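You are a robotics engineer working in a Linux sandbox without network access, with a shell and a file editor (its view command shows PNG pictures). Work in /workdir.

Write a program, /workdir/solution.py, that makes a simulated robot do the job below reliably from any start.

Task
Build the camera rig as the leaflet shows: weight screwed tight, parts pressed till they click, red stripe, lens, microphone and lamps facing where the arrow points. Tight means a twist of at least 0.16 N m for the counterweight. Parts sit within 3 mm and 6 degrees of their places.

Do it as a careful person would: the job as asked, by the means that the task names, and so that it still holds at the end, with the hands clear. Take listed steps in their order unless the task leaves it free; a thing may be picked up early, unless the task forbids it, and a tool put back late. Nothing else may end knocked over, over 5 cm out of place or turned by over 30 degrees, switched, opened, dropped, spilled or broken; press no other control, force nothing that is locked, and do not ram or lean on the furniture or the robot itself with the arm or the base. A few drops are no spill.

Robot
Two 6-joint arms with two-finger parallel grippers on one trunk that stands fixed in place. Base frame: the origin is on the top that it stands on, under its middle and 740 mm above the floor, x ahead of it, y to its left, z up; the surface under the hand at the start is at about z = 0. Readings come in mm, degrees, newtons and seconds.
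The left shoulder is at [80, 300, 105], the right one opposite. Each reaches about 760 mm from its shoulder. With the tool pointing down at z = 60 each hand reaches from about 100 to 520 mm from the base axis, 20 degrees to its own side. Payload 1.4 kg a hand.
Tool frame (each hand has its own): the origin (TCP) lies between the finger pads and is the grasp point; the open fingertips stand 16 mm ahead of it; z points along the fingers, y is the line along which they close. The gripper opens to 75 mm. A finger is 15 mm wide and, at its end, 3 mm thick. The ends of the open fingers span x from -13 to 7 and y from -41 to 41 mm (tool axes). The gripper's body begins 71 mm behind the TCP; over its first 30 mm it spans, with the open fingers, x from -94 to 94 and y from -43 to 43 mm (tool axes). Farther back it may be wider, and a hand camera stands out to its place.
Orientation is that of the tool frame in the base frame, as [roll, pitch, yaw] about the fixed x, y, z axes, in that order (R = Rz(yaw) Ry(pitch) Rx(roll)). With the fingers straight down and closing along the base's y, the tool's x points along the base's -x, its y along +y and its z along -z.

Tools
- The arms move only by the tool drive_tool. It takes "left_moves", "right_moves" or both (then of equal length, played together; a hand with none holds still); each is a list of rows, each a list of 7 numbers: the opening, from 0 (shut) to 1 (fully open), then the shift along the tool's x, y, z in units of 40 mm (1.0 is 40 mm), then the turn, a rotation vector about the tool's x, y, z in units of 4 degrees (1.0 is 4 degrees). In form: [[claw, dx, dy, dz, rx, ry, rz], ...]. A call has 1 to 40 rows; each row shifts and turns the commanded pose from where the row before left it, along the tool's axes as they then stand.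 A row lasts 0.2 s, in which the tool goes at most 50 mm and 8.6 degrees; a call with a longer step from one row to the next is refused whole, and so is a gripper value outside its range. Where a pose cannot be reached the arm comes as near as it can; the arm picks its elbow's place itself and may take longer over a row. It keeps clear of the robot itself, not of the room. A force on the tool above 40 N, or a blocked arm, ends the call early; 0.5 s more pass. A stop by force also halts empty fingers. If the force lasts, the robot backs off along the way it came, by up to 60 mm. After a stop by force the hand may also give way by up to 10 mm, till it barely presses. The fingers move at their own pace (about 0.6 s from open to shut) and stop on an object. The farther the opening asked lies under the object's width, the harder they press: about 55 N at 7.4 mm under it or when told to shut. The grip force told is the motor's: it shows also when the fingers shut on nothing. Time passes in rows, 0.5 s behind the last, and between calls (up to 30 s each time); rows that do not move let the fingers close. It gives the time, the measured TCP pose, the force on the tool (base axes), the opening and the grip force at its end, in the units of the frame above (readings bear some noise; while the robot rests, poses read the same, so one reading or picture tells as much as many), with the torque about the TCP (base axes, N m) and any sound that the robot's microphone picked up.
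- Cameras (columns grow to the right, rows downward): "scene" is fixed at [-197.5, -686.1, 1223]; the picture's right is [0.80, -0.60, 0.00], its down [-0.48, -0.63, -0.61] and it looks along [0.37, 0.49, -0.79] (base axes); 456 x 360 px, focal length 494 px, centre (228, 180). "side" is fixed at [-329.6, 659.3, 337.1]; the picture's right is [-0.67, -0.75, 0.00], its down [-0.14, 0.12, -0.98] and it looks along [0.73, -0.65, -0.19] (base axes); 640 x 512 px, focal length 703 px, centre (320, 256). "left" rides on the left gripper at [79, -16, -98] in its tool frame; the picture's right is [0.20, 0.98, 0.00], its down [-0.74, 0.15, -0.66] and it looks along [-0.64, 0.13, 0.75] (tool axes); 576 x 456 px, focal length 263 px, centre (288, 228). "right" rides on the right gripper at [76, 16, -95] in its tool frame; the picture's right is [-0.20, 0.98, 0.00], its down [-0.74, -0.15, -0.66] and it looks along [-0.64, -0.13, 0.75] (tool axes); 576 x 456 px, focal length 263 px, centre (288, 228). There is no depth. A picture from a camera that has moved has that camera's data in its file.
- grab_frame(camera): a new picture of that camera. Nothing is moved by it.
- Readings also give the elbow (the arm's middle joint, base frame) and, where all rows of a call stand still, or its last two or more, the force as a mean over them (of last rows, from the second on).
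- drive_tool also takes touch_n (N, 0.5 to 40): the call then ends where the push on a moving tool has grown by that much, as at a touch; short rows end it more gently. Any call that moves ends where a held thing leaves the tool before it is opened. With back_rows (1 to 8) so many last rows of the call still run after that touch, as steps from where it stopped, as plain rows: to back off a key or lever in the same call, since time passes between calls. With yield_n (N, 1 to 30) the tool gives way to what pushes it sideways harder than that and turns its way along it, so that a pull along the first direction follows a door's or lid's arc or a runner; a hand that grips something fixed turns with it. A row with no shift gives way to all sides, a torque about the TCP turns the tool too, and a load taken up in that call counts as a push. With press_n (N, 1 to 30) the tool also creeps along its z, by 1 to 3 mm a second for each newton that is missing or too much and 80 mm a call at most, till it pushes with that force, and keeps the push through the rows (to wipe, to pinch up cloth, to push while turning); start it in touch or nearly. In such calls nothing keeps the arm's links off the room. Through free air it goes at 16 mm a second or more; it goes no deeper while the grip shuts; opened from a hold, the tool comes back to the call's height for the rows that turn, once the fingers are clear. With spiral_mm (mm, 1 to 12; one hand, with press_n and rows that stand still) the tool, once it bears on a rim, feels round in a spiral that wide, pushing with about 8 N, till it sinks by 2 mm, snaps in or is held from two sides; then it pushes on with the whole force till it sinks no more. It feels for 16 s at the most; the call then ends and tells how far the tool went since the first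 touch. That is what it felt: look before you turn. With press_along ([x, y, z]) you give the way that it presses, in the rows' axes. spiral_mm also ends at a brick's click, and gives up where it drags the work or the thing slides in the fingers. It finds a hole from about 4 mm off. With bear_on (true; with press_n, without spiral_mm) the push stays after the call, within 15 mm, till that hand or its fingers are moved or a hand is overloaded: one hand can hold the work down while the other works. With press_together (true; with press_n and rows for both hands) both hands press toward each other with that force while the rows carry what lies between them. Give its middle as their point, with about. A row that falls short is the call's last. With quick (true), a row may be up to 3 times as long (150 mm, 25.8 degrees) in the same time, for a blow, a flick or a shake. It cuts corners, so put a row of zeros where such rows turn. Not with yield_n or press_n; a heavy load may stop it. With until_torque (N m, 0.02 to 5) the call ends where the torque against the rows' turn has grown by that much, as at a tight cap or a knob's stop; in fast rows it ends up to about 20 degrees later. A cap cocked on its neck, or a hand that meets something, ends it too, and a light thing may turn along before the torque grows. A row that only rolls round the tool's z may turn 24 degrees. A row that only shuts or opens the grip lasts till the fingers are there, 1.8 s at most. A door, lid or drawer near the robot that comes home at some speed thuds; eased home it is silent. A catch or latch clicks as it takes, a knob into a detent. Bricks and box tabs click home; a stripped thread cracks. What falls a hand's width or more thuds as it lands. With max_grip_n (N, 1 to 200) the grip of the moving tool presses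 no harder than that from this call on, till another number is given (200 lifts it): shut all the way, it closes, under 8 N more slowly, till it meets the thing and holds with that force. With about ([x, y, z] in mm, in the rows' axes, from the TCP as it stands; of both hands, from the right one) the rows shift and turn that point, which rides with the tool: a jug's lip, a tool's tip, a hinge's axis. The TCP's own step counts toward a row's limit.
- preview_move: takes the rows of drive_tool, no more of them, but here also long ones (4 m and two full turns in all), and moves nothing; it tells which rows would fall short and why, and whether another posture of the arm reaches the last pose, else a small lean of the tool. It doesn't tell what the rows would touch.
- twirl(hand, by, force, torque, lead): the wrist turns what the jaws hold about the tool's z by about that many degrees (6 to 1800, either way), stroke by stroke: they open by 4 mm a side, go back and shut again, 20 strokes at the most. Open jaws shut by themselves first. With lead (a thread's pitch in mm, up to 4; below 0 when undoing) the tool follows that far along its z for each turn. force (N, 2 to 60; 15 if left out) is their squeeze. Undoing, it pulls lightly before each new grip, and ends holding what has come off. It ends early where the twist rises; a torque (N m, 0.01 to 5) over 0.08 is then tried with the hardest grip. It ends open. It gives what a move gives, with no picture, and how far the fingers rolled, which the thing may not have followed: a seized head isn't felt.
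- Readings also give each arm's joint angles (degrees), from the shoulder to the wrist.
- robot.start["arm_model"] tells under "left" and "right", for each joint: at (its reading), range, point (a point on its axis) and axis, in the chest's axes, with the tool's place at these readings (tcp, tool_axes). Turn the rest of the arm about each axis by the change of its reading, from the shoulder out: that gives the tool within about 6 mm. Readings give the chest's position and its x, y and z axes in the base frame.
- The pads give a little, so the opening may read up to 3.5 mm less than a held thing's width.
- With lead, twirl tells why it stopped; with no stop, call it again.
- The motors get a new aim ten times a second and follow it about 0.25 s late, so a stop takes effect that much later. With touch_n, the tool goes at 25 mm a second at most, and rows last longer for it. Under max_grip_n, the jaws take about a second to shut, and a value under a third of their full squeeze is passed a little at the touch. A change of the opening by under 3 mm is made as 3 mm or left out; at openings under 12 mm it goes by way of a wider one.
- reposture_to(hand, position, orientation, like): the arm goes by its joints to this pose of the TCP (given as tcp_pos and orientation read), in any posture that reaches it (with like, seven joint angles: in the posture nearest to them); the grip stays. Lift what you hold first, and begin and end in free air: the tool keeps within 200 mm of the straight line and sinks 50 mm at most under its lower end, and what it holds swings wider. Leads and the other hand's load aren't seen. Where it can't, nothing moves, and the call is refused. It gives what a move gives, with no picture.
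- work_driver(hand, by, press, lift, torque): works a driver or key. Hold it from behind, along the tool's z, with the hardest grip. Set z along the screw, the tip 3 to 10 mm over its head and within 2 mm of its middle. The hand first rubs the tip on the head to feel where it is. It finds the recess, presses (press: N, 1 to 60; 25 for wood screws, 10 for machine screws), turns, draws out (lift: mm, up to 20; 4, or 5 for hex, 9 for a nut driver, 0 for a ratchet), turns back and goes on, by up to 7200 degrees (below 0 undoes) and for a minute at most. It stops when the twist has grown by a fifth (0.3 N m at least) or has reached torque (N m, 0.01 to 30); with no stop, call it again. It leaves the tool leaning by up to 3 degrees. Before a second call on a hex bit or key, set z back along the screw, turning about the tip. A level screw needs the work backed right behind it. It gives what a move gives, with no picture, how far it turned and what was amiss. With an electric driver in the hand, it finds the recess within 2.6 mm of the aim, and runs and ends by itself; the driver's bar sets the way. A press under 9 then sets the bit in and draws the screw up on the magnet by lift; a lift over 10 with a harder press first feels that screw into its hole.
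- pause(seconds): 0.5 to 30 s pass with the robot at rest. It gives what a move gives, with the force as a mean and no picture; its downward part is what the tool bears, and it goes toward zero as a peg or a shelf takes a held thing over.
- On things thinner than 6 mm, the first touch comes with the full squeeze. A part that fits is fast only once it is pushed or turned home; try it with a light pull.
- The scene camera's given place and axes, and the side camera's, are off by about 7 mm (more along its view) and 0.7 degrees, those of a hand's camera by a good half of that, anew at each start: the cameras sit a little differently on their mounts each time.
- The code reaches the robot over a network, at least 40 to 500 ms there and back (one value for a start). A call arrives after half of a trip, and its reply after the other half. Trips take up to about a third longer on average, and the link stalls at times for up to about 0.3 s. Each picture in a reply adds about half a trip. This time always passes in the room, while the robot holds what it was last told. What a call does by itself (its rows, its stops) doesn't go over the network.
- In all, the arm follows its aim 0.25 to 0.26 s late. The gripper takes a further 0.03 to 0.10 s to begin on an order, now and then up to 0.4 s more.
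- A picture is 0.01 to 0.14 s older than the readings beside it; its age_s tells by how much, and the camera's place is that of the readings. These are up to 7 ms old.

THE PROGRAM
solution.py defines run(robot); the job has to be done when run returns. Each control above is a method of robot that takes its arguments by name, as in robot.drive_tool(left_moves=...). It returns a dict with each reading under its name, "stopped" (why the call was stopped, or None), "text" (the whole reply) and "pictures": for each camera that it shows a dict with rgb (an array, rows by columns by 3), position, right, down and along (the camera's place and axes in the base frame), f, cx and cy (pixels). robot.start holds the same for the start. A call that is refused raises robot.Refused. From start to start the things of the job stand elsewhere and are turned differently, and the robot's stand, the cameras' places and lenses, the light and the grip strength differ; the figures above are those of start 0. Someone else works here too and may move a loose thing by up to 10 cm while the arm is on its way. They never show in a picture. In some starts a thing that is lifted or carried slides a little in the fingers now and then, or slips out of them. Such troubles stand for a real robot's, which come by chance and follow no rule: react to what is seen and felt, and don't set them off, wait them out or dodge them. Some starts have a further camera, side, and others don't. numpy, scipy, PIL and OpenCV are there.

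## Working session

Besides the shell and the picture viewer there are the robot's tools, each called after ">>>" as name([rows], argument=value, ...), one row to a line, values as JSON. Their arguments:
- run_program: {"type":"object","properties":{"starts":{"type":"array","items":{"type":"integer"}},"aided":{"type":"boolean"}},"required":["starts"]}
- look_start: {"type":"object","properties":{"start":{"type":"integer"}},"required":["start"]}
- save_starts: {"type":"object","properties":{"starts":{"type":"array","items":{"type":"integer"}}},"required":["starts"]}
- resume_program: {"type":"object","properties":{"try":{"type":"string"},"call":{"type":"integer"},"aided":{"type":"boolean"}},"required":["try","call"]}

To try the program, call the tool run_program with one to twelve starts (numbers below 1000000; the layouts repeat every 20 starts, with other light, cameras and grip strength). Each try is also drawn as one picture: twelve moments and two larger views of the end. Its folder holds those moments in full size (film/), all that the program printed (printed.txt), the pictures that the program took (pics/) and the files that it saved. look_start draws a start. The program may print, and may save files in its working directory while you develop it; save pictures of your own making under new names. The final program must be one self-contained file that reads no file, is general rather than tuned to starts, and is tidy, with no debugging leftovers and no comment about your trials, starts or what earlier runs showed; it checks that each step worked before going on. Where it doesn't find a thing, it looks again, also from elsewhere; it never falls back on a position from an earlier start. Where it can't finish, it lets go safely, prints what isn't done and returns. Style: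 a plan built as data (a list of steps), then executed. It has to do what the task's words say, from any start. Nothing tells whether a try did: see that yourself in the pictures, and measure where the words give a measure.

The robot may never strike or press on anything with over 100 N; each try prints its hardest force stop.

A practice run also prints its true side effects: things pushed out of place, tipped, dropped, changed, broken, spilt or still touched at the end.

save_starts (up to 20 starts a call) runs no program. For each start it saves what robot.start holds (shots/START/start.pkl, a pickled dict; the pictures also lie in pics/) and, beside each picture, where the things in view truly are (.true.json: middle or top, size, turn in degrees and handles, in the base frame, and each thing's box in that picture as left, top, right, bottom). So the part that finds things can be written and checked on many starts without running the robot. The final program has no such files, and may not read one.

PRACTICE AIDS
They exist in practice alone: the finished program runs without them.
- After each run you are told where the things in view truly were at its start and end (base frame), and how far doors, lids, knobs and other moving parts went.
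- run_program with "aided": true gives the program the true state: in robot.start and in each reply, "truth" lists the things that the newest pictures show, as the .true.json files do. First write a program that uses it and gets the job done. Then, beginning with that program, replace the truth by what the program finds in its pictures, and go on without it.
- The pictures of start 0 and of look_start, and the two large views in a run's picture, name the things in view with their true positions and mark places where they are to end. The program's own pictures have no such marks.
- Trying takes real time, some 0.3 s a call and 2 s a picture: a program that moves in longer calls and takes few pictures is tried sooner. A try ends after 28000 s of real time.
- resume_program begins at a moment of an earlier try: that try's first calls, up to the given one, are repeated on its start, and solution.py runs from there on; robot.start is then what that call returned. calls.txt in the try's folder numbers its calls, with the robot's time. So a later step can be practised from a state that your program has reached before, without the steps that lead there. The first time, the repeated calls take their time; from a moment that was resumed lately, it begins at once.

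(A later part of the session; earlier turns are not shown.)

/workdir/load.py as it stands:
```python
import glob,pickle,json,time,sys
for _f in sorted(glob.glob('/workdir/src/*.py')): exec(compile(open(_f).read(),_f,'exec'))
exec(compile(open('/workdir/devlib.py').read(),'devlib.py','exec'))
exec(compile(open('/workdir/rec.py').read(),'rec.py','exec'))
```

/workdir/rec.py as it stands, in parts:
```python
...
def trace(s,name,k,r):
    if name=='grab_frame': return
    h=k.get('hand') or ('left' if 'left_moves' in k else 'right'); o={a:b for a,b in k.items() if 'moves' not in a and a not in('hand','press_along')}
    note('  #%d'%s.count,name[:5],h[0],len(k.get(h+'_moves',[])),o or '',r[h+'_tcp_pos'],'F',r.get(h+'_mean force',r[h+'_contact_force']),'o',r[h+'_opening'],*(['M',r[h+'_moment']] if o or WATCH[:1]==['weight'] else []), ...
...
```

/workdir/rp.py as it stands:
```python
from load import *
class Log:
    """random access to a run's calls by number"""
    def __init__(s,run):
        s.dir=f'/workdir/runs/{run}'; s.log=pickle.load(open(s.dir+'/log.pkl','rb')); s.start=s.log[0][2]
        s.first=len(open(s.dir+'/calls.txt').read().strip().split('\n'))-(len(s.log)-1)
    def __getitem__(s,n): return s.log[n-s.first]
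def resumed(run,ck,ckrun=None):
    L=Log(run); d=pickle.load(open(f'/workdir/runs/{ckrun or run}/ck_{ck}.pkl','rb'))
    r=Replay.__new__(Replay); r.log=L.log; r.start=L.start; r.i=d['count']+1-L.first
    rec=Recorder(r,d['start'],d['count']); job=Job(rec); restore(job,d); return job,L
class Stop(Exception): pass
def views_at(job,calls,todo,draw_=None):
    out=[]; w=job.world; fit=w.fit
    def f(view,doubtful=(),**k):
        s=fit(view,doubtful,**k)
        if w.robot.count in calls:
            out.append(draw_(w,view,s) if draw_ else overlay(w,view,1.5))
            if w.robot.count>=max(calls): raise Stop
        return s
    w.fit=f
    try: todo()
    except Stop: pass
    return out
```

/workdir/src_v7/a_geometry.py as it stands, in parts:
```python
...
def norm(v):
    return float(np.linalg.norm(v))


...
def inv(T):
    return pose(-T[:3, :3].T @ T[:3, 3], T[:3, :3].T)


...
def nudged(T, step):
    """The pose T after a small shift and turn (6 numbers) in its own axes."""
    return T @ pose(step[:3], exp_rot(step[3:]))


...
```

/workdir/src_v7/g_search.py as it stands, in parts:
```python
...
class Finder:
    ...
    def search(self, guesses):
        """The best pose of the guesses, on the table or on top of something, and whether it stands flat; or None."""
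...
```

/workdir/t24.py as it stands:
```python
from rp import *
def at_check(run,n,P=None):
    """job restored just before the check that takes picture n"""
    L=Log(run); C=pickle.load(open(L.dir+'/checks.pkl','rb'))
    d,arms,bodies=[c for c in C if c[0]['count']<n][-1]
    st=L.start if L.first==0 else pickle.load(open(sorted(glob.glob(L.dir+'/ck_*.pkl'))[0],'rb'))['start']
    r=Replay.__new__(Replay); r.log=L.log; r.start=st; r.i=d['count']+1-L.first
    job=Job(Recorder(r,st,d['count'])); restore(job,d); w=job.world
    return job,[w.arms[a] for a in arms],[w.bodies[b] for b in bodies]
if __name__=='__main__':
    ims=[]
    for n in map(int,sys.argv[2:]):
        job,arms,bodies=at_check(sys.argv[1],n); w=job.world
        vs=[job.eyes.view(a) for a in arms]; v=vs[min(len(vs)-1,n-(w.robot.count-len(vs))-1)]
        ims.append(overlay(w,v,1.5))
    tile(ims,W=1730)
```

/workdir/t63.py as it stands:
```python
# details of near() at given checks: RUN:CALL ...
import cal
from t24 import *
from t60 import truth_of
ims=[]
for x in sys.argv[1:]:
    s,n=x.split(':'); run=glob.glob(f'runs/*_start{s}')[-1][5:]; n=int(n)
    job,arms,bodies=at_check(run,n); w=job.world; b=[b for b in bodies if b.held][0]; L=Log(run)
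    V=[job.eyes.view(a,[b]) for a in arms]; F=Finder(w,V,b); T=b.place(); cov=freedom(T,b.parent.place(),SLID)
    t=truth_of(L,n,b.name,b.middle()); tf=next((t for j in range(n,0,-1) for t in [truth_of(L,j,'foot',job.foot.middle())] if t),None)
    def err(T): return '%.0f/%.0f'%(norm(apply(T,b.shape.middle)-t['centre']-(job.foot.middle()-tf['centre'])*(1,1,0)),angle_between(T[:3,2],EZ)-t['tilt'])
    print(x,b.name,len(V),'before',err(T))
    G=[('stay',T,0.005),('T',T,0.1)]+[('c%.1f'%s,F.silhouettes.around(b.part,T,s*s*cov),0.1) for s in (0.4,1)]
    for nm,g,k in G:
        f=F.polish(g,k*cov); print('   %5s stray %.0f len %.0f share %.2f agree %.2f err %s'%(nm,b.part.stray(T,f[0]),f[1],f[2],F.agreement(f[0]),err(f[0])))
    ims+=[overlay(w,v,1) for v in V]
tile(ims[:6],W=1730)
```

View /workdir/v/a.png

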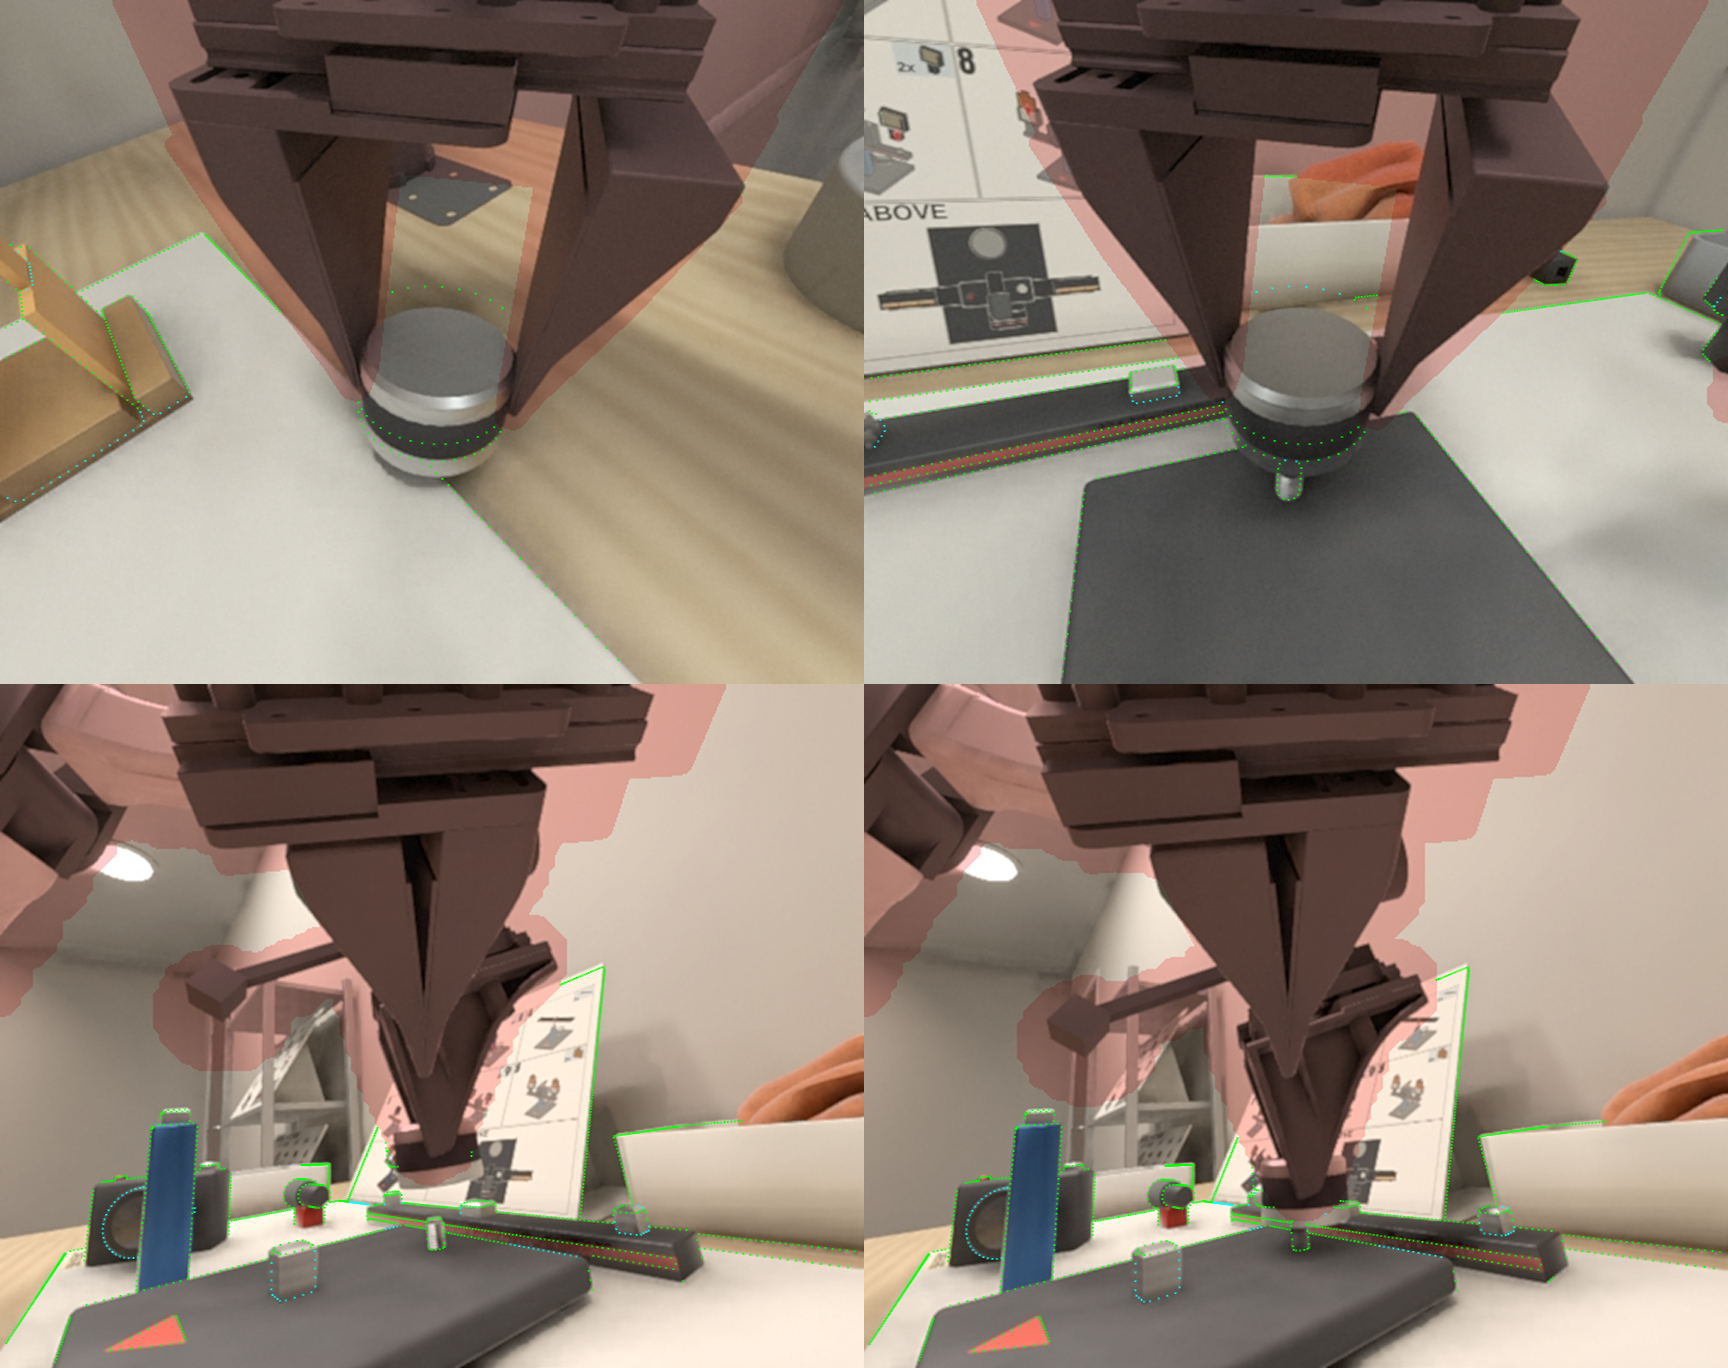

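```bash
cd /workdir && python t63.py 166:94 166:97 166:102 166:107 2>&1 | tail -22; cat src/e_arm.py | sed -n 1,110p
```

```text
166:94 weight 1 before 11/2
    stay stray 1 len 65 share 0.18 agree 0.08 err 11/2
       T stray 5 len 65 share 0.28 agree 0.08 err 9/-1
    c0.4 stray 8 len 75 share 0.64 agree 0.40 err 5/4
    c1.0 stray 9 len 74 share 0.69 agree 0.41 err 2/2
166:97 weight 2 before 12/-3
    stay stray 0 len 61 share 0.17 agree 0.46 err 12/-3
       T stray 2 len 66 share 0.21 agree 0.43 err 11/-1
    c0.4 stray 18 len 52 share 0.14 agree 0.47 err 23/12
    c1.0 stray 21 len 54 share 0.09 agree 0.44 err 25/15
166:102 weight 2 before 11/-1
    stay stray 0 len 70 share 0.17 agree -0.07 err 11/-1
       T stray 3 len 71 share 0.20 agree -0.08 err 14/-1
    c0.4 stray 19 len 38 share 0.35 agree 0.04 err 24/9
    c1.0 stray 27 len 41 share 0.11 agree 0.19 err 28/21
166:107 weight 2 before 10/-18
    stay stray 0 len 71 share 0.33 agree -0.09 err 10/-19
       T stray 3 len 82 share 0.46 agree -0.12 err 10/-19
    c0.4 stray 26 len 65 share 0.27 agree 0.34 err 30/-7
    c1.0 stray 26 len 62 share 0.34 agree 0.37 err 30/-7


# ---------------------------------------------------------------- the arms

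JOINT_PLACES = np.array([(0, 0, 0), (20, 0, 0), (0, 0, 264.1), (0, 0, 252.2), (0, 0, 74.0), (0, 0, 0)])
JOINT_AXES = (2, 1, 1, 1, 0, 2)
JOINT_RANGES = np.array([(-110, 110), (-60, 116), (18, 159), (-72, 100), (-80, 80), (-116, 116)], float)
JOINT_STIFFNESS = np.array([300, 380, 330, 29, 20, 12], float)
WRIST_TO_TCP = np.array([44.0, 0, 166.3])
LINK_MASSES = ((1, 1.4, (0, 0, 132)), (2, 1.0, (0, 0, 126)), (3, 0.45, (-40, 0, 74)),
               (4, 0.4, (0, 0, 35)), (5, 0.7, (9, 0, 86)))
FULL_OPENING = 75.0
# A finger's cross-sections: z, lowest x, highest x, thickness.
FINGER = np.array([(15.5, -4, 7.5, 3), (0, -16, 9, 6), (-20, -33, 10, 12), (-38, -47, 11, 17), (-62, -64, 11, 23)])


def link_frames(q):
    """The frames of the six links and of the tool at joint angles q, from the shoulder's base."""
    angles = np.radians(q)
    frames = np.empty(angles.shape[:-1] + (7, 4, 4))
    T = np.eye(4)
    for j, axis in enumerate(JOINT_AXES):
        step = np.tile(pose(JOINT_PLACES[j]), angles.shape[:-1] + (1, 1))
        a, b = (axis + 1) % 3, (axis + 2) % 3
        step[..., a, a] = step[..., b, b] = np.cos(angles[..., j])
        step[..., b, a] = np.sin(angles[..., j])
        step[..., a, b] = -step[..., b, a]
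        frames[..., j, :, :] = T = T @ step
    frames[..., 6, :, :] = T @ pose(WRIST_TO_TCP)
    return frames


def solve_joints(T):
    """Joint angles for tool poses T. Out of reach, the elbow comes out straight."""
    shoulder, upper, fore, link = np.linalg.norm(JOINT_PLACES[1:5], axis=1)
    wrist = T[..., :3, 3] - T[..., :3, :3] @ WRIST_TO_TCP
    heading = np.arctan2(wrist[..., 1], wrist[..., 0])
    outward = np.stack([np.cos(heading), np.sin(heading), 0 * heading], -1)
    x, z = T[..., :3, 0], T[..., :3, 2]
    pitch = np.arctan2((z * outward).sum(-1), z[..., 2]) % (2 * np.pi)
    side = np.arcsin(np.clip((z * cross(outward, EZ)).sum(-1), -1, 1))
    hinge = np.cos(pitch)[..., None] * outward - np.sin(pitch)[..., None] * EZ
    roll = np.arctan2((x * cross(z, hinge)).sum(-1), (x * hinge).sum(-1))
    r = (wrist * outward).sum(-1) - shoulder - link * np.sin(pitch)
    h = wrist[..., 2] - link * np.cos(pitch)
    elbow = np.arccos(np.clip((r * r + h * h - upper ** 2 - fore ** 2) / (2 * upper * fore), -1, 1))
    lean = np.arctan2(r, h) - np.arctan2(fore * np.sin(elbow), upper + fore * np.cos(elbow))
    return np.degrees(np.stack([heading, lean, elbow, pitch - lean - elbow, side, roll], -1))


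def outreach(q):
    """How far the wrist stands out from the shoulder's upright axis, close to which the heading is ill defined."""
    return JOINT_PLACES[1, 0] + np.sin(np.radians(np.cumsum(q[..., 1:4], -1))) @ JOINT_PLACES[2:5, 2]


def gravity_torques(frames):
    torques = np.zeros(frames.shape[:-3] + (6,))
    for link, mass, place in LINK_MASSES:
        middle = frames[..., link, :3, :] @ np.r_[place, 1]
        for j in range(link + 1):
            moment = cross(middle - frames[..., j, :3, 3], -9.81e-3 * mass * EZ)
            torques[..., j] += (moment * frames[..., j, :3, JOINT_AXES[j]]).sum(-1)
    return torques


def finger_outlines(opening):
    """Corners of convex pieces that cover the fingers and their slide, in the tool's frame."""
    pieces = [box((-92, 8), max(opening + 46, 70), (-72, -61), 'hand').corners,
              box((-92, 10), 90, (-110, -72), 'hand').corners]
    for side in (-1, 1):
        rings = [[(x, side * (opening / 2 + y), z) for x in (x0, x1) for y in (0, thick)]
                 for z, x0, x1, thick in FINGER]
        pieces += [np.array(a + b) for a, b in zip(rings, rings[1:])]
    return pieces


def ball_row(start, end, radius, count):
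    return np.c_[np.linspace(start, end, count), np.full(count, radius)]


def finger_balls(opening):
    """Balls (x, y, z, radius) that fill both fingers."""
    rows = []
    for z in (14, 9, 3, -4, -12, -21, -32, -44, -56):
        x0, x1, thick = [np.interp(-z, -FINGER[:, 0], column) for column in FINGER.T[1:]]
        radius = thick / 2
        for side in (-1, 1):
            y = side * (opening / 2 + radius)
            rows.append(ball_row((x0 + radius / 2, y, z), (x1 - radius / 2, y, z), radius,
                                 int((x1 - x0) / (radius + 6)) + 2))
    return np.concatenate(rows)


WRIST_BALLS = ball_row((-44, 0, -105), (-44, 0, -180), 35, 4)


def hand_balls(opening, cameras=np.array([(80, -16, -97), (80, 16, -97)])):
    """Balls that fill the gripper with its fingers and its camera, which is on one side or the other."""
    edge = max(32, opening / 2 + 10)
    return np.concatenate(
        [finger_balls(opening), WRIST_BALLS, [(-80, 0, -95, 22)], np.c_[cameras + (9, 0, -9), np.full(len(cameras), 24)]]
        + [ball_row((-10, 0, -125), camera + (5, 0, -10), 11, 6) for camera in cameras]
        + [ball_row((-82, y, -70), (0, y, -70), 16, 5) for y in np.linspace(-edge, edge, 5)])


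LINK_BALLS = ((1, ball_row((0, 0, 140), (0, 0, 264), 46, 4)), (2, ball_row((-45, 0, 10), (0, 0, 252), 40, 7)),
              (3, ball_row((-15, 0, 0), (-58, 0, 74), 42, 3)))


def tool_reading(reply, hand):
```

```bash
cd /workdir && cat t60.py; cat t61.py | head -30; ls runs | cut -c1-3 | sort | uniq -c | tail -6
```

```text
# held checks: big moves, with error before/after against truth
import cal
from t24 import *
import re
def truth_of(L,n,b,p):
    for k in (n,n+1,n-1):
        c=[t for t in L[k][2].get('truth') or [] if NAMES.get(t['name'])==b]
        if c: return min(c,key=lambda t:norm(p-t['centre']))
if __name__=='__main__':
  tot=0
  for run in sys.argv[1:]:
    L=Log(run); C=pickle.load(open(L.dir+'/checks.pkl','rb'))
    lines=[l for l in open(L.dir+'/trace.txt') if 'CHECK ' in l]; k=0
    for d,arms,bodies in C:
        for b in bodies:
            l=lines[k]; k+=1
            name,kind,T,p=d['bodies'][b]
            if p in (0,1):
                tot+=1
                m=np.array(eval(re.search(r'moved (\[.*?\])',l).group(1))); e=np.array(eval(re.search(r'est (\[.*?\])',l).group(1)))
                t=re.search(r'true (\[.*?\])',l); err=(e[:3]-eval(t.group(1))).round(0) if t else None
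                if norm(m[:3])>5 or norm(m[3:])>5 or (t and norm(err)>6): print(run[-3:],'#%d'%(d['count']+1),len(arms),name,m.tolist(),'err',err,'tilt est %.0f'%angle_between(Rotation.from_euler('xyz',e[3:],degrees=True).as_matrix()[:,2],EZ),l.split()[-1])
  print(tot)
# evaluate held checks offline: python t61.py RUNS ; env SL=mm,deg synthetic slide ; writes v/held_TAG_RUN.pkl
import cal,os,re
from t24 import *
from t60 import truth_of
SL=[float(x) for x in os.environ.get('SL','0,0').split(',')]; TAG=os.environ.get('TAG','a'); SHARE=float(os.environ.get('SHARE',0.15))
for run in sys.argv[1:]:
    L=Log(run); C=pickle.load(open(L.dir+'/checks.pkl','rb')); out=[]
    lines=[l for l in open(L.dir+'/trace.txt') if 'CHECK ' in l]; k=0; rng=np.random.default_rng(int(run[-3:]))
    r=Replay.__new__(Replay); r.log=L.log; r.start=L.start; job=Job(Recorder(r,L.start,0)); w=job.world
    for d,arms,bodies in C:
        pick=None
        for b in bodies:
            l=lines[k]; k+=1; name,kind,T,p=d['bodies'][b]
            if p in (0,1):
                m=np.array(eval(re.search(r'moved (\[.*?\])',l).group(1)))
                if rng.random()<SHARE or (not SL[0] and (norm(m[:3])>4 or norm(m[3:])>4)): pick=b
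        if pick is None: continue
        import copy as cp
        r.i=d['count']+1; w.robot.count=d['count']; restore(job,cp.deepcopy(d)); body=w.bodies[pick]; n=d['count']+len(arms)
        tf=truth_of(L,n,'foot',job.foot.middle()) or next((t for j in range(n,0,-1) for t in [truth_of(L,j,'foot',job.foot.middle())] if t),None)
        t=truth_of(L,n,body.name,body.middle())
        if not t or not tf: continue
        def err():
            e=body.middle()-t['centre']-(job.foot.middle()-tf['centre'])*(1,1,0); return norm(e),angle_between(body.place()[:3,2],EZ)-t['tilt']
        if SL[0]:
            a=rng.uniform(0,6.3); body.T=pose((SL[0]*np.cos(a),0,SL[0]*np.sin(a)),rot(EY,SL[1]*rng.choice([-1,1])))@body.T
        e0=err()
        try: job.eyes.check([w.arms[a] for a in arms],[w.bodies[b] for b in bodies])
        except Setback as s: pass
        out.append((run[-3:],d['count']+1,len(arms),body.name,e0,err()))
     10 016
     12 017
     10 018
     10 019
     12 020
      9 021
```

```bash
cd /workdir && cat src/d_vision.py
```

```text
# ---------------------------------------------------------------- edges in pictures


def ramp(value, zero, one):
    """Runs from -1 through 0 at zero to +1 at one."""
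    return np.clip((value - zero) / (one - zero), -1, 1)


def likeness(image):
    """For each stuff and pixel, from -25 (unlike) up: how much the pixel speaks for that stuff."""
    pixels = image[::4, ::4].reshape(-1, 3)
    pale = pixels[pixels[:, 2] >= np.percentile(pixels[:, 2], 88)]
    r, g, b = np.moveaxis(image / np.median(pale, 0).astype(np.float32), 2, 0)
    high, low = np.maximum(np.maximum(r, g), b), np.minimum(np.minimum(r, g), b)
    hue = (high - low) / (high + 0.1)
    grey = ramp(hue, 0.24, 0.16)
    dark = np.minimum(ramp(high, 0.47, 0.32), np.maximum(grey, ramp(high, 0.25, 0.15)))
    red = np.minimum(ramp((r - g) / (r + 0.1), 0.18, 0.33), ramp((g - b) / (r + 0.1), 0.16, 0.1))
    warmth, yellow = (r - b) / (r + 0.1), ramp((g - b) / (r + 0.1), 0.08, 0.14)
    orange = np.minimum(ramp(warmth, 0.41, 0.48), yellow)
    brown = np.minimum(np.minimum(ramp(warmth, 0.32, 0.38), ramp(warmth, 0.6, 0.5)), yellow)
    white = np.minimum(ramp(high, 0.62, 0.75), ramp(hue, 0.17, 0.11))
    steel = np.interp(high, (0.25, 0.42, 0.68, 0.9, 1.1, 1.2), (-0.7, 1, 1, -0.5, -0.5, 0))
    cloth = np.where((r > g) & (g > b), ramp(hue, 0.44, 0.52), ramp(hue, 0.14, 0.24))
    maps = {'white': white, 'black': dark, 'mirror': 0.3 * dark, 'red': 4 * cv2.dilate(np.maximum(red, -0.3), np.ones((3, 3))),
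            'blue': ramp((b - r) / (b + 0.1), 0.15, 0.3), 'orange': orange, 'brown': brown,
            'foam': np.minimum(ramp(high, 0.62, 0.52), grey), 'panel': -0.15 - 0.45 * dark,
            'steel': 0.7 * np.minimum(grey, steel), 'plastic': np.maximum(np.minimum(ramp(hue, 0.22, 0.15), ramp(high, 0.22, 0.3)), cloth),
            'cloth': cloth, 'print': np.where(high > 0.62, white, 0.3 * grey - 0.3)}
    return np.array([25 * maps.get(name, 0 * r) for name in STUFF]).astype(np.int8)


class View:
    """A picture with the estimated pose of its camera."""

    def __init__(self, picture):
        self.rgb = np.asarray(picture['rgb'], np.uint8)
        self.image = cv2.GaussianBlur(self.rgb.astype(np.float32), (0, 0), 0.7)
        self.f = float(picture['f'])
        self.centre = np.array([picture['cx'], picture['cy']]) - 0.5
        axes = np.array([picture['right'], picture['down'], picture['along']], float).T
        self.T = pose(picture['position'], Rotation.from_matrix(axes).as_matrix())
        self.blind = np.zeros(self.rgb.shape[:2], bool)
        self.likeness = likeness(self.image)
        self.arm = self.reading = self.opening = self.robot = None

    def hide(self, pieces, balls, margin):
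        """Marks as blind what convex pieces and balls cover, both given in the camera's frame."""
        h, w = self.blind.shape
        rays = unit(self.rays(np.mgrid[1.5:w:4, 1.5:h:4].T))
        along = rays @ balls[:, :3].T
        covered = (along > 0) & ((balls[:, :3] ** 2).sum(1) - along ** 2 < (balls[:, 3] + 6) ** 2)
        mask = cv2.resize(covered.any(2).astype(np.uint8), (w, h), interpolation=cv2.INTER_NEAREST)
        for piece in pieces:
            cv2.fillConvexPoly(mask, cv2.convexHull(self.project(piece).round().astype(np.int32)), 1)
        self.blind = cv2.dilate(mask, cv2.getStructuringElement(cv2.MORPH_ELLIPSE, (2 * margin + 1,) * 2)) > 0

    def project(self, points):
        """Pixels of points given in the camera's frame."""
        return points[..., :2] / np.maximum(points[..., 2:], 1e-3) * self.f + self.centre

    def rays(self, pixels):
        return np.concatenate([(pixels - self.centre) / self.f, np.ones_like(pixels[..., :1])], -1)

    def sees(self, pixels, margin=3):
        h, w = self.blind.shape
        x, y = pixels[..., 0], pixels[..., 1]
        inside = (x > margin) & (x < w - 1 - margin) & (y > margin) & (y < h - 1 - margin)
        return inside & ~self.blind[np.clip(y, 0, h - 1).astype(int), np.clip(x, 0, w - 1).astype(int)]

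    def sample(self, pixels, image=None):
        grid = pixels.astype(np.float32).reshape(len(pixels), -1, 2)
        values = cv2.remap(self.image if image is None else image, grid, None, cv2.INTER_LINEAR,
                           borderMode=cv2.BORDER_REPLICATE)
        return values.reshape(*pixels.shape[:-1], -1)


def cast(rays, scene, skip=None):
    """Depth and stuff first met by each ray; scene lists (shape, pose in the camera's frame).

    skip is (index in scene, solid for each ray): the solid that this ray passes through."""
    depth, stuff = np.full(len(rays), np.inf), np.zeros(len(rays), int)
    directions = unit(rays)
    for k, (shape, T) in enumerate(scene):
        middle = apply(T, shape.middle)
        along = directions @ middle
        near = np.flatnonzero((middle @ middle - along ** 2 < shape.radius ** 2) & (along > -shape.radius))
        if not len(near):
            continue
        t = shape.entries(inv(T)[:3, 3], rays[near] @ T[:3, :3])
        if skip and skip[0] == k:
            own = np.flatnonzero(skip[1][near] >= 0)
            t[own, skip[1][near][own]] = np.inf
        first, t = t.argmin(1), t.min(1)
        closer = t < depth[near]
        depth[near[closer]], stuff[near[closer]] = t[closer], shape.stuff[first[closer]]
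    return depth, stuff


# By how many pixels light and blur may swell or shrink a whole outline.
SWELL = 0.6


class Outline:
    """The edge points of one shape that a view should show, with the stuff on both sides."""

    def __init__(self, view, scene, k, creases=False, most=400):
        shape, T = scene[k]
        sight = shape.points - inv(T)[:3, 3]
        left, right = (shape.left * sight).sum(1) < 0, (shape.right * sight).sum(1) < 0
        rim = left != right
        index = np.flatnonzero(rim | (creases & left & right & shape.sharp))
        pixels = view.project(apply(T, shape.points[index]))
        index = index[view.sees(pixels) & (apply(T, shape.points[index])[:, 2] > 20)]
        stride = int(np.ceil(max(len(index), 1) / most))
        index = index[::stride]
        rim, outward = rim[index], unit(shape.left[index] + shape.right[index])
        across = unit(cross(shape.tangents[index], sight[index]))
        across *= np.where((across * outward).sum(1) < 0, -1, 1)[:, None]
        points = shape.points[index] + shape.rounding[index, None] * np.where(rim[:, None], across, outward)
        seen = apply(T, points)
        pixels = view.project(seen)
        normals = unit((across @ T[:3, :3].T)[:, :2])
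        length = np.linalg.norm(view.project(seen + shape.tangents[index] @ T[:3, :3].T) - pixels, axis=1)
        n, own = len(index), shape.owner[index]
        rays = view.rays(np.concatenate([pixels, pixels - 1.2 * normals, pixels + 1.5 * normals]))
        depth, stuff = cast(rays, scene, (k, np.r_[own, np.full(n, -1), np.where(rim, own, -1)]))
        depth, stuff = depth.reshape(3, n) - seen[:, 2], stuff.reshape(3, n)
        keep = (depth[0] > -0.7) & (depth[2] > -5) & view.sees(pixels)
        keep &= (stuff[1] == shape.stuff[own]) | (depth[1] > 5)
        self.index, self.points, self.pixels = index[keep], points[keep], pixels[keep]
        self.normals, self.inner, self.outer = normals[keep], shape.stuff[own][keep], stuff[2][keep]
        self.weight = np.minimum(length * shape.length[index] * stride / 3, 1.5)[keep]
        self.contrast = PALETTE[self.outer] - PALETTE[self.inner]
        self.faint = np.linalg.norm(self.contrast, axis=1) < 30
        self.weight *= np.where(self.faint, 0.25, 1)

    def match(self, view, reach):
        """Finds the likely edges within reach (pixels) along each point's normal."""
        steps = np.arange(-reach - 2, reach + 2.01, 0.5)
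        line = self.pixels[:, None] + steps[None, :, None] * self.normals[:, None]
        along = self.normals[:, None, ::-1] * [1, -1]
        colours = sum(view.sample(line + s * along) for s in (-1, 0, 1)) / 3
        slope = colours[:, 2:] - colours[:, :-2]
        size = np.maximum(np.linalg.norm(self.contrast, axis=1), 30)[:, None]
        rise = (slope * self.contrast[:, None]).sum(2) / size
        either = self.faint | (self.inner == STUFF['steel']) | (self.outer == STUFF['steel'])
        rise = np.where(self.faint[:, None], np.abs(slope.sum(2)) / 1.7, rise)
        full = np.where(either, 0.08, 0.13)[:, None] * size + 4
        tint = self.contrast - self.contrast.mean(1, keepdims=True)
        tinted = np.linalg.norm(tint, axis=1) > 0.6 * np.maximum(size[:, 0], 70)
        rise[tinted], full[tinted] = (slope * unit(tint)[:, None]).sum(2)[tinted], 7
        before, peak, after = rise[:, :-2], rise[:, 1:-1], rise[:, 2:]
        crest = (peak > before) & (peak >= after) & (peak > 0.25 * full + 1) & view.sees(line[:, 2:-2], 1)
        quality = np.where(crest, np.minimum(peak / full, 1) * (0.4 + 0.6 * peak / (rise.max(1)[:, None] + 1e-3)), 0)
        place = steps[2:-2] + 0.25 * (before - after) / np.minimum(before - 2 * peak + after, -1e-6)
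        best = np.argsort(-quality, 1)[:, :4]
        self.quality = np.take_along_axis(quality, best, 1)
        self.offsets = np.where(self.quality > 0, np.take_along_axis(place, best, 1), 0)

    def slopes(self, view, T):
        """How far each point moves along its normal (pixels) for a step of the shape at pose T."""
        seen = apply(T, self.points)
        z = seen[:, 2:]
        pull = np.c_[self.normals, -(self.normals * seen[:, :2] / z).sum(1)] * view.f / z @ T[:3, :3]
        return np.c_[pull, cross(self.points, pull)]

    def doubt(self, view, T, cov):
        """The outline's standard deviation in pixels, given that of the pose."""
        J = self.slopes(view, T)
        return float(np.sqrt(np.average(((J @ cov) * J).sum(1), weights=self.weight)))

    def residuals(self, view, T, blur):
        """Each point's distance from its edge (pixels), and how far that edge is believed."""
        moved = ((view.project(apply(T, self.points)) - self.pixels) * self.normals).sum(1)
        errors = self.offsets - moved[:, None]
        belief = self.quality / (1 + (errors / blur) ** 2 / 3) ** 3
        total = belief.sum(1)
        return (belief * errors).sum(1) / (total + 1e-9), np.minimum(total, 1)

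    def evidence(self, view, T, blur, radius):
        """Information matrix and pull on the pose. However many edges, they only tell so much."""
        residual, belief = self.residuals(view, T, blur)
        J, weight = self.slopes(view, T), self.weight * belief / blur ** 2
        swelling = weight @ J / (weight.sum() + SWELL ** -2)
        H = J.T @ (J * weight[:, None]) - np.outer(swelling, weight @ J)
        g = J.T @ (weight * residual) - swelling * (weight @ residual)
        floor = 0.3 * (blur / 0.7) ** 1.5 * max(1, norm(T[:3, 3]) / 300)
        damping = np.linalg.inv(np.eye(6) + H * np.repeat([floor, floor / radius], 3) ** 2)
        return damping @ H, damping @ g

    def support(self, view, T):
        """The length of outline that should show clearly, and the share of it that does."""
        weight = self.weight * np.where(self.faint, 0.1, 1)
        belief = self.residuals(view, T, 1.6)[1]
        return float(weight.sum()), float(weight @ np.minimum(2 * belief, 1) / weight.sum())
```

```bash
cd /workdir && cat > t81.py <<'EOF'
# natural slides: the step of held bodies at checks, in the world's axes and the tool's; and errors left
import cal
from t24 import *
import re
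for run in sys.argv[1:]:
    if not os.path.exists(f'runs/{run}/checks.pkl'): continue
    L=Log(run); C=pickle.load(open(L.dir+'/checks.pkl','rb'))
    lines=[l for l in open(L.dir+'/trace.txt') if 'CHECK ' in l]; k=0
    for d,arms,bodies in C:
        for b in bodies:
            if k>=len(lines): break
            l=lines[k]; k+=1
            name,kind,T,p=d['bodies'][b]
            if p in (0,1):
                m=np.array(eval(re.search(r'moved (\[.*?\])',l).group(1))); e=np.array(eval(re.search(r'est (\[.*?\])',l).group(1)))
                t=re.search(r'true (\[.*?\])',l); err=(e[:3]-eval(t.group(1))).round(0) if t else np.zeros(3)
                T2=nudged(T,np.r_[m[:3],np.radians(m[3:])]); D=T2@inv(T); R=d['arms'][p]['reading'][:3,:3]
                sl=D[:3,3]
                if norm(sl)>5 or norm(m[3:])>6 or norm(err)>6: print(run[-3:],'#%d'%(d['count']+1),len(arms),name[:5],'world',(R@sl).round(0),'tool',sl.round(0),'ry %.0f'%np.degrees(Rotation.from_matrix(D[:3,:3]).as_rotvec()[1]),'ERR %s'%err if norm(err)>5 else '')
EOF
sed -i 's/^import cal$/import cal,os/' t81.py; python t81.py $(ls runs | grep "^0\(19\|20\|21\)") 2>&1 | cut -c1-120 > o1.txt; wc -l o1.txt; cat o1.txt | head -120
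```

```text
113 o1.txt
134 #399 1 filte world [-13.   3.   3.] tool [ 10.   1. -10.] ry 0 ERR [-14.   3.   4.]
134 #403 1 filte world [-1.  1.  0.] tool [ 1. -0.  1.] ry 1 ERR [-13.  -5.   8.]
134 #410 1 filte world [12.  7. -5.] tool [-15.  -0.   0.] ry 1 
136 #144 1 colum world [-0. -3.  1.] tool [ 2.  0. -2.] ry -1 ERR [ 0. -7.  1.]
136 #176 2 rail world [0. 0. 0.] tool [ 0.  0. -0.] ry -0 ERR [ 1. -6.  0.]
136 #180 2 rail world [0. 0. 0.] tool [0. 0. 0.] ry -0 ERR [ 0. -6.  1.]
136 #265 1 micro world [ 0. -0.  0.] tool [-0. -0.  0.] ry -1 ERR [ 1. -6. -0.]
136 #300 2 lamp world [-2.  0. -6.] tool [ 5. -0.  4.] ry 3 ERR [ 1. -5.  1.]
136 #363 2 filte world [-0. -0. -0.] tool [ 0. -0. -0.] ry 0 ERR [-2. -6.  0.]
137 #434 1 filte world [-13.  -8.  14.] tool [ 16.   1. -13.] ry -40 
137 #692 1 filte world [-0. -0.  0.] tool [ 0.  0. -0.] ry -0 ERR [-5. -2.  4.]
137 #702 1 filte world [ 0. -2.  0.] tool [-2. -0. -0.] ry 3 ERR [ 0. -0.  7.]
138 #47 1 weigh world [ 0. -0. -0.] tool [-0. -0.  0.] ry -2 ERR [-7. -8.  0.]
138 #50 2 weigh world [0. 0. 0.] tool [ 0.  0. -0.] ry 1 ERR [-5. -8. -1.]
138 #53 2 weigh world [-0.  0.  0.] tool [ 0.  0. -0.] ry 1 ERR [-4. -7. -1.]
138 #145 1 colum world [ 0. -0. -0.] tool [ 0. -0. -0.] ry 0 ERR [-4. -6.  0.]
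138 #148 2 colum world [-0. -0.  0.] tool [ 0. -0. -0.] ry -0 ERR [-6. -7. -0.]
138 #151 2 colum world [-0.  0.  0.] tool [ 0.  0. -0.] ry -0 ERR [-5. -6. -0.]
138 #176 1 rail world [ 0.  1. -2.] tool [0. 0. 2.] ry -0 ERR [-6. -8. -1.]
138 #180 2 rail world [0. 0. 0.] tool [ 0.  0. -0.] ry 0 ERR [-5. -6. -0.]
138 #183 2 rail world [-0.  0.  0.] tool [ 0. -0. -0.] ry 0 ERR [-5. -6.  0.]
138 #208 1 camer world [-0.  0. -0.] tool [ 0.  0. -0.] ry 0 ERR [-4. -5. -0.]
138 #210 1 camer world [ 0. -0. -0.] tool [-0.  0.  0.] ry 0 ERR [-5. -4.  1.]
138 #212 1 camer world [ 0. -0. -0.] tool [0. 0. 0.] ry 0 ERR [-5. -6.  1.]
138 #217 1 camer world [0. 0. 0.] tool [-0.  0. -0.] ry 0 ERR [-5. -6. -0.]
138 #265 1 micro world [ 1. -0. -0.] tool [-0.  0.  1.] ry -0 ERR [-3. -7.  0.]
138 #268 2 micro world [ 0. -0. -0.] tool [-0. -0.  0.] ry -0 ERR [-5. -6.  1.]
138 #271 2 micro world [ 0. -0.  0.] tool [-0. -0.  0.] ry 0 ERR [-5. -6.  0.]
138 #294 1 lamp world [-0. -1.  0.] tool [ 1. -0. -0.] ry 0 ERR [-7. -8.  1.]
138 #296 1 lamp world [-0.  0.  0.] tool [ 0. -0. -0.] ry -0 ERR [-6. -7.  1.]
138 #309 1 lamp world [-0.  0. -0.] tool [ 0.  0. -0.] ry 0 ERR [-6. -7.  1.]
138 #312 2 lamp world [ 0. -0. -0.] tool [-0. -0.  0.] ry 0 ERR [-6. -7.  0.]
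138 #315 2 lamp world [ 0.  0. -0.] tool [-0. -0.  0.] ry 0 ERR [-6. -7.  0.]
138 #337 1 lamp world [ 0.  0. -0.] tool [-0.  0.  0.] ry 0 ERR [-7. -9.  1.]
138 #340 1 lamp world [0. 0. 0.] tool [-0.  0.  0.] ry 0 ERR [-4. -6. -0.]
138 #354 1 lamp world [ 0.  0. -0.] tool [-0. -0. -0.] ry 0 ERR [-5. -6.  0.]
138 #356 1 lamp world [-0. -0. -0.] tool [-0. -0.  0.] ry -0 ERR [-5. -7. -1.]
138 #358 1 lamp world [ 0. -0. -0.] tool [0. 0. 0.] ry 0 ERR [-4. -7. -0.]
138 #380 1 filte world [-0.  0. -0.] tool [ 0.  0. -0.] ry -1 ERR [-6. -7. -1.]
138 #383 2 filte world [-0.  0.  0.] tool [ 0.  0. -0.] ry 0 ERR [-5. -6.  1.]
138 #387 2 filte world [-0. -0.  0.] tool [-0. -0. -0.] ry 0 ERR [-6. -7.  1.]
138 #425 1 filte world [-0.  0.  1.] tool [-1.  0. -0.] ry -1 ERR [-6. -8. -0.]
138 #429 2 filte world [ 0. -0.  0.] tool [-0. -0.  0.] ry 0 ERR [-5. -6.  0.]
138 #432 2 filte world [-0. -0.  0.] tool [-0. -0. -0.] ry 0 ERR [-4. -6.  0.]
140 #440 1 lamp world [  4.  -6. -17.] tool [ 8.  0. 17.] ry 2 
143 #633 1 filte world [-0. -0.  0.] tool [-0. -0.  0.] ry 0 ERR [ 3. -6. -2.]
144 #145 1 colum world [  0.  -4. -21.] tool [ 8. -0. 20.] ry -2 
144 #345 1 lamp world [0. 0. 0.] tool [-0.  0. -0.] ry 0 ERR [-3.  0. 22.]
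147 #292 2 lamp world [-3.  1. -6.] tool [5. 0. 4.] ry 4 
150 #224 2 camer world [ 1. -0. -0.] tool [0. 0. 0.] ry -6 
152 #339 1 lamp world [-0.  0.  0.] tool [ 0.  0. -0.] ry 0 ERR [-2. -2.  9.]
152 #342 1 lamp world [0. 1. 0.] tool [-1.  0.  0.] ry -1 ERR [-0. -0.  7.]
158 #47 1 weigh world [ 0. -0. -0.] tool [-0. -0.  0.] ry -0 ERR [ -6. -11.   1.]
158 #50 2 weigh world [-0.  0.  0.] tool [ 0.  0. -0.] ry 2 ERR [ -3. -10.  -1.]
158 #54 2 weigh world [0. 0. 0.] tool [ 0.  0. -0.] ry 0 ERR [-3. -9. -0.]
158 #142 1 colum world [ 0. -2.  2.] tool [ 1. -0. -3.] ry 0 ERR [ -3. -10.   2.]
158 #145 2 colum world [ 0.  0. -0.] tool [0. 0. 0.] ry -0 ERR [ -5. -10.   0.]
158 #148 2 colum world [ 0. -0. -0.] tool [-0. -0.  0.] ry -0 ERR [-4. -9.  0.]
158 #173 1 rail world [ 0.  0. -0.] tool [0. 0. 0.] ry -1 ERR [ -4. -10.  -0.]
158 #177 2 rail world [-0. -0. -1.] tool [-0. -0.  1.] ry 1 ERR [-5. -9.  0.]
158 #181 2 rail world [ 0. -0. -0.] tool [-0. -0.  0.] ry 0 ERR [-4. -9.  0.]
158 #204 1 camer world [-0. -0. -0.] tool [ 0. -0. -0.] ry 0 ERR [-3. -7. -0.]
158 #207 2 camer world [-0. -0.  0.] tool [-0. -0.  0.] ry 0 ERR [-3. -9.  2.]
158 #210 2 camer world [ 0. -0.  0.] tool [-0.  0.  0.] ry 0 ERR [-3. -9.  2.]
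158 #214 2 camer world [-0. -0.  0.] tool [-0. -0. -0.] ry 0 ERR [ -4. -10.   1.]
158 #297 1 camer world [-0.  0. -0.] tool [ 0. -0. -0.] ry -1 ERR [-3. -9.  2.]
158 #300 2 camer world [-0.  0.  0.] tool [ 0. -0. -0.] ry 0 ERR [ -4. -10.   1.]
158 #303 2 camer world [ 0.  0. -0.] tool [ 0.  0. -0.] ry -0 ERR [-4. -9.  1.]
158 #311 2 camer world [0. 0. 0.] tool [ 0.  0. -0.] ry -0 ERR [-4. -9.  1.]
158 #313 2 camer world [ 0.  0. -0.] tool [-0.  0. -0.] ry -0 ERR [-4. -9.  1.]
158 #349 1 micro world [ 1. -0. -0.] tool [-0.  0.  1.] ry -1 ERR [-2. -9.  0.]
158 #352 2 micro world [ 1.  0. -0.] tool [-0.  0.  0.] ry -0 ERR [-3. -9.  2.]
158 #355 2 micro world [ 0. -0.  0.] tool [-0. -0.  0.] ry 0 ERR [-4. -8.  1.]
158 #379 1 lamp world [ 0.  0. -0.] tool [ 0.  0. -0.] ry -0 ERR [ -6. -12.   0.]
158 #381 1 lamp world [-0. -0. -0.] tool [ 0. -0. -0.] ry -0 ERR [ -5. -12.   0.]
158 #395 1 lamp world [ 0. -1.  0.] tool [-1. -0.  0.] ry -1 ERR [ -6. -11.  -0.]
158 #398 2 lamp world [ 0. -0.  0.] tool [-0. -0.  0.] ry 0 ERR [-4. -9.  0.]
158 #401 2 lamp world [0. 0. 0.] tool [-0.  0.  0.] ry 0 ERR [ -5. -10.   1.]
158 #407 2 lamp world [-0.  0.  0.] tool [-0.  0. -1.] ry 2 ERR [ -5. -10.   0.]
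158 #426 1 lamp world [ 1.  0. -0.] tool [-0.  0.  1.] ry -0 ERR [ -6. -12.   1.]
158 #428 1 lamp world [-0.  0. -0.] tool [-0. -0.  0.] ry -0 ERR [-3. -9. -0.]
158 #443 1 lamp world [-0.  0.  0.] tool [ 0.  0. -0.] ry 0 ERR [ -3. -10.   0.]
158 #445 1 lamp world [0. 0. 0.] tool [ 0.  0. -0.] ry 0 ERR [-2. -6.  1.]
158 #458 1 lamp world [ 0. -0. -0.] tool [-0. -0.  0.] ry -0 ERR [-4. -8. -1.]
158 #462 2 lamp world [-0.  0.  0.] tool [-0. -0. -0.] ry 0 ERR [-3. -9.  0.]
158 #465 2 lamp world [-0.  0.  0.] tool [ 0. -0. -0.] ry 0 ERR [-4. -8.  1.]
158 #471 2 lamp world [0. 1. 1.] tool [ 0.  0. -1.] ry 3 ERR [-4. -9.  1.]
158 #493 1 filte world [ 0. -0. -0.] tool [0. 0. 1.] ry -1 ERR [ -6. -11.  -0.]
158 #496 2 filte world [-0. -0.  0.] tool [-0. -0. -0.] ry -0 ERR [ -5. -10.   1.]
158 #499 2 filte world [ 0. -0.  0.] tool [-0. -0. -0.] ry 0 ERR [ -5. -10.   1.]
158 #537 1 filte world [-0. -0.  0.] tool [ 0. -0. -0.] ry -2 ERR [ -6. -11.   0.]
158 #540 2 filte world [ 0. -0.  0.] tool [-0. -0.  0.] ry 0 ERR [-3. -8.  1.]
158 #543 2 filte world [ 0. -0.  0.] tool [-0. -0.  0.] ry 1 ERR [-4. -8.  1.]
165 #48 1 weigh world [-0.  0.  0.] tool [ 0.  0. -0.] ry 0 ERR [ 0. -0. 20.]
165 #51 2 weigh world [  4.  -3. -20.] tool [ 1.  0. 21.] ry -6 
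165 #396 1 lamp world [ -0.  -1. -19.] tool [16. -0. 11.] ry -10 
166 #94 1 weigh world [-0.  0. -0.] tool [ 0. -0.  0.] ry 0 ERR [ 0. -1. 11.]
166 #97 2 weigh world [-0. -0.  0.] tool [-0. -0.  0.] ry 0 ERR [-3.  0. 11.]
166 #102 2 weigh world [-0. -0. -0.] tool [ 0. -0.  0.] ry 0 ERR [-4.  0. 11.]
166 #107 2 weigh world [-0. -0.  0.] tool [-0. -0.  0.] ry 0 ERR [-2. -1. 10.]
166 #112 2 weigh world [-0. -0.  0.] tool [-0. -0.  0.] ry 0 ERR [-2. -1. 10.]
166 #117 2 weigh world [-1.  0. -0.] tool [ 1. -0.  0.] ry 0 ERR [-2. -0.  9.]
166 #122 2 weigh world [ 0. -0. -0.] tool [0. 0. 0.] ry 0 ERR [-2.  1.  8.]
166 #126 2 weigh world [ 0.  0. -0.] tool [-0.  0.  0.] ry 0 ERR [-3.  1.  8.]
166 #136 2 weigh world [ 0. -0.  0.] tool [-0. -0. -0.] ry 0 ERR [-2. -1.  8.]
166 #139 1 weigh world [ 2. -1. -7.] tool [-1. -0.  7.] ry 8 
166 #199 2 weigh world [-0.  0. -5.] tool [ 2. -0.  5.] ry 1 
166 #295 1 colum world [0. 0. 0.] tool [-0.  0.  0.] ry 1 ERR [-2. -1. 23.]
166 #298 2 colum world [  2.  -1. -23.] tool [10. -0. 21.] ry -0 
166 #370 2 camer world [ 0. -1. -0.] tool [-0.  0.  1.] ry 8 
166 #491 1 lamp world [-3.  4. -5.] tool [-3.  0.  6.] ry 4 ERR [-4.  2. -5.]
166 #493 1 lamp world [ 0. -0.  0.] tool [ 0.  0. -0.] ry 0 ERR [-5.  3. -4.]
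169 #359 2 lamp world [ 0.  0. -6.] tool [4. 0. 5.] ry -4 
```

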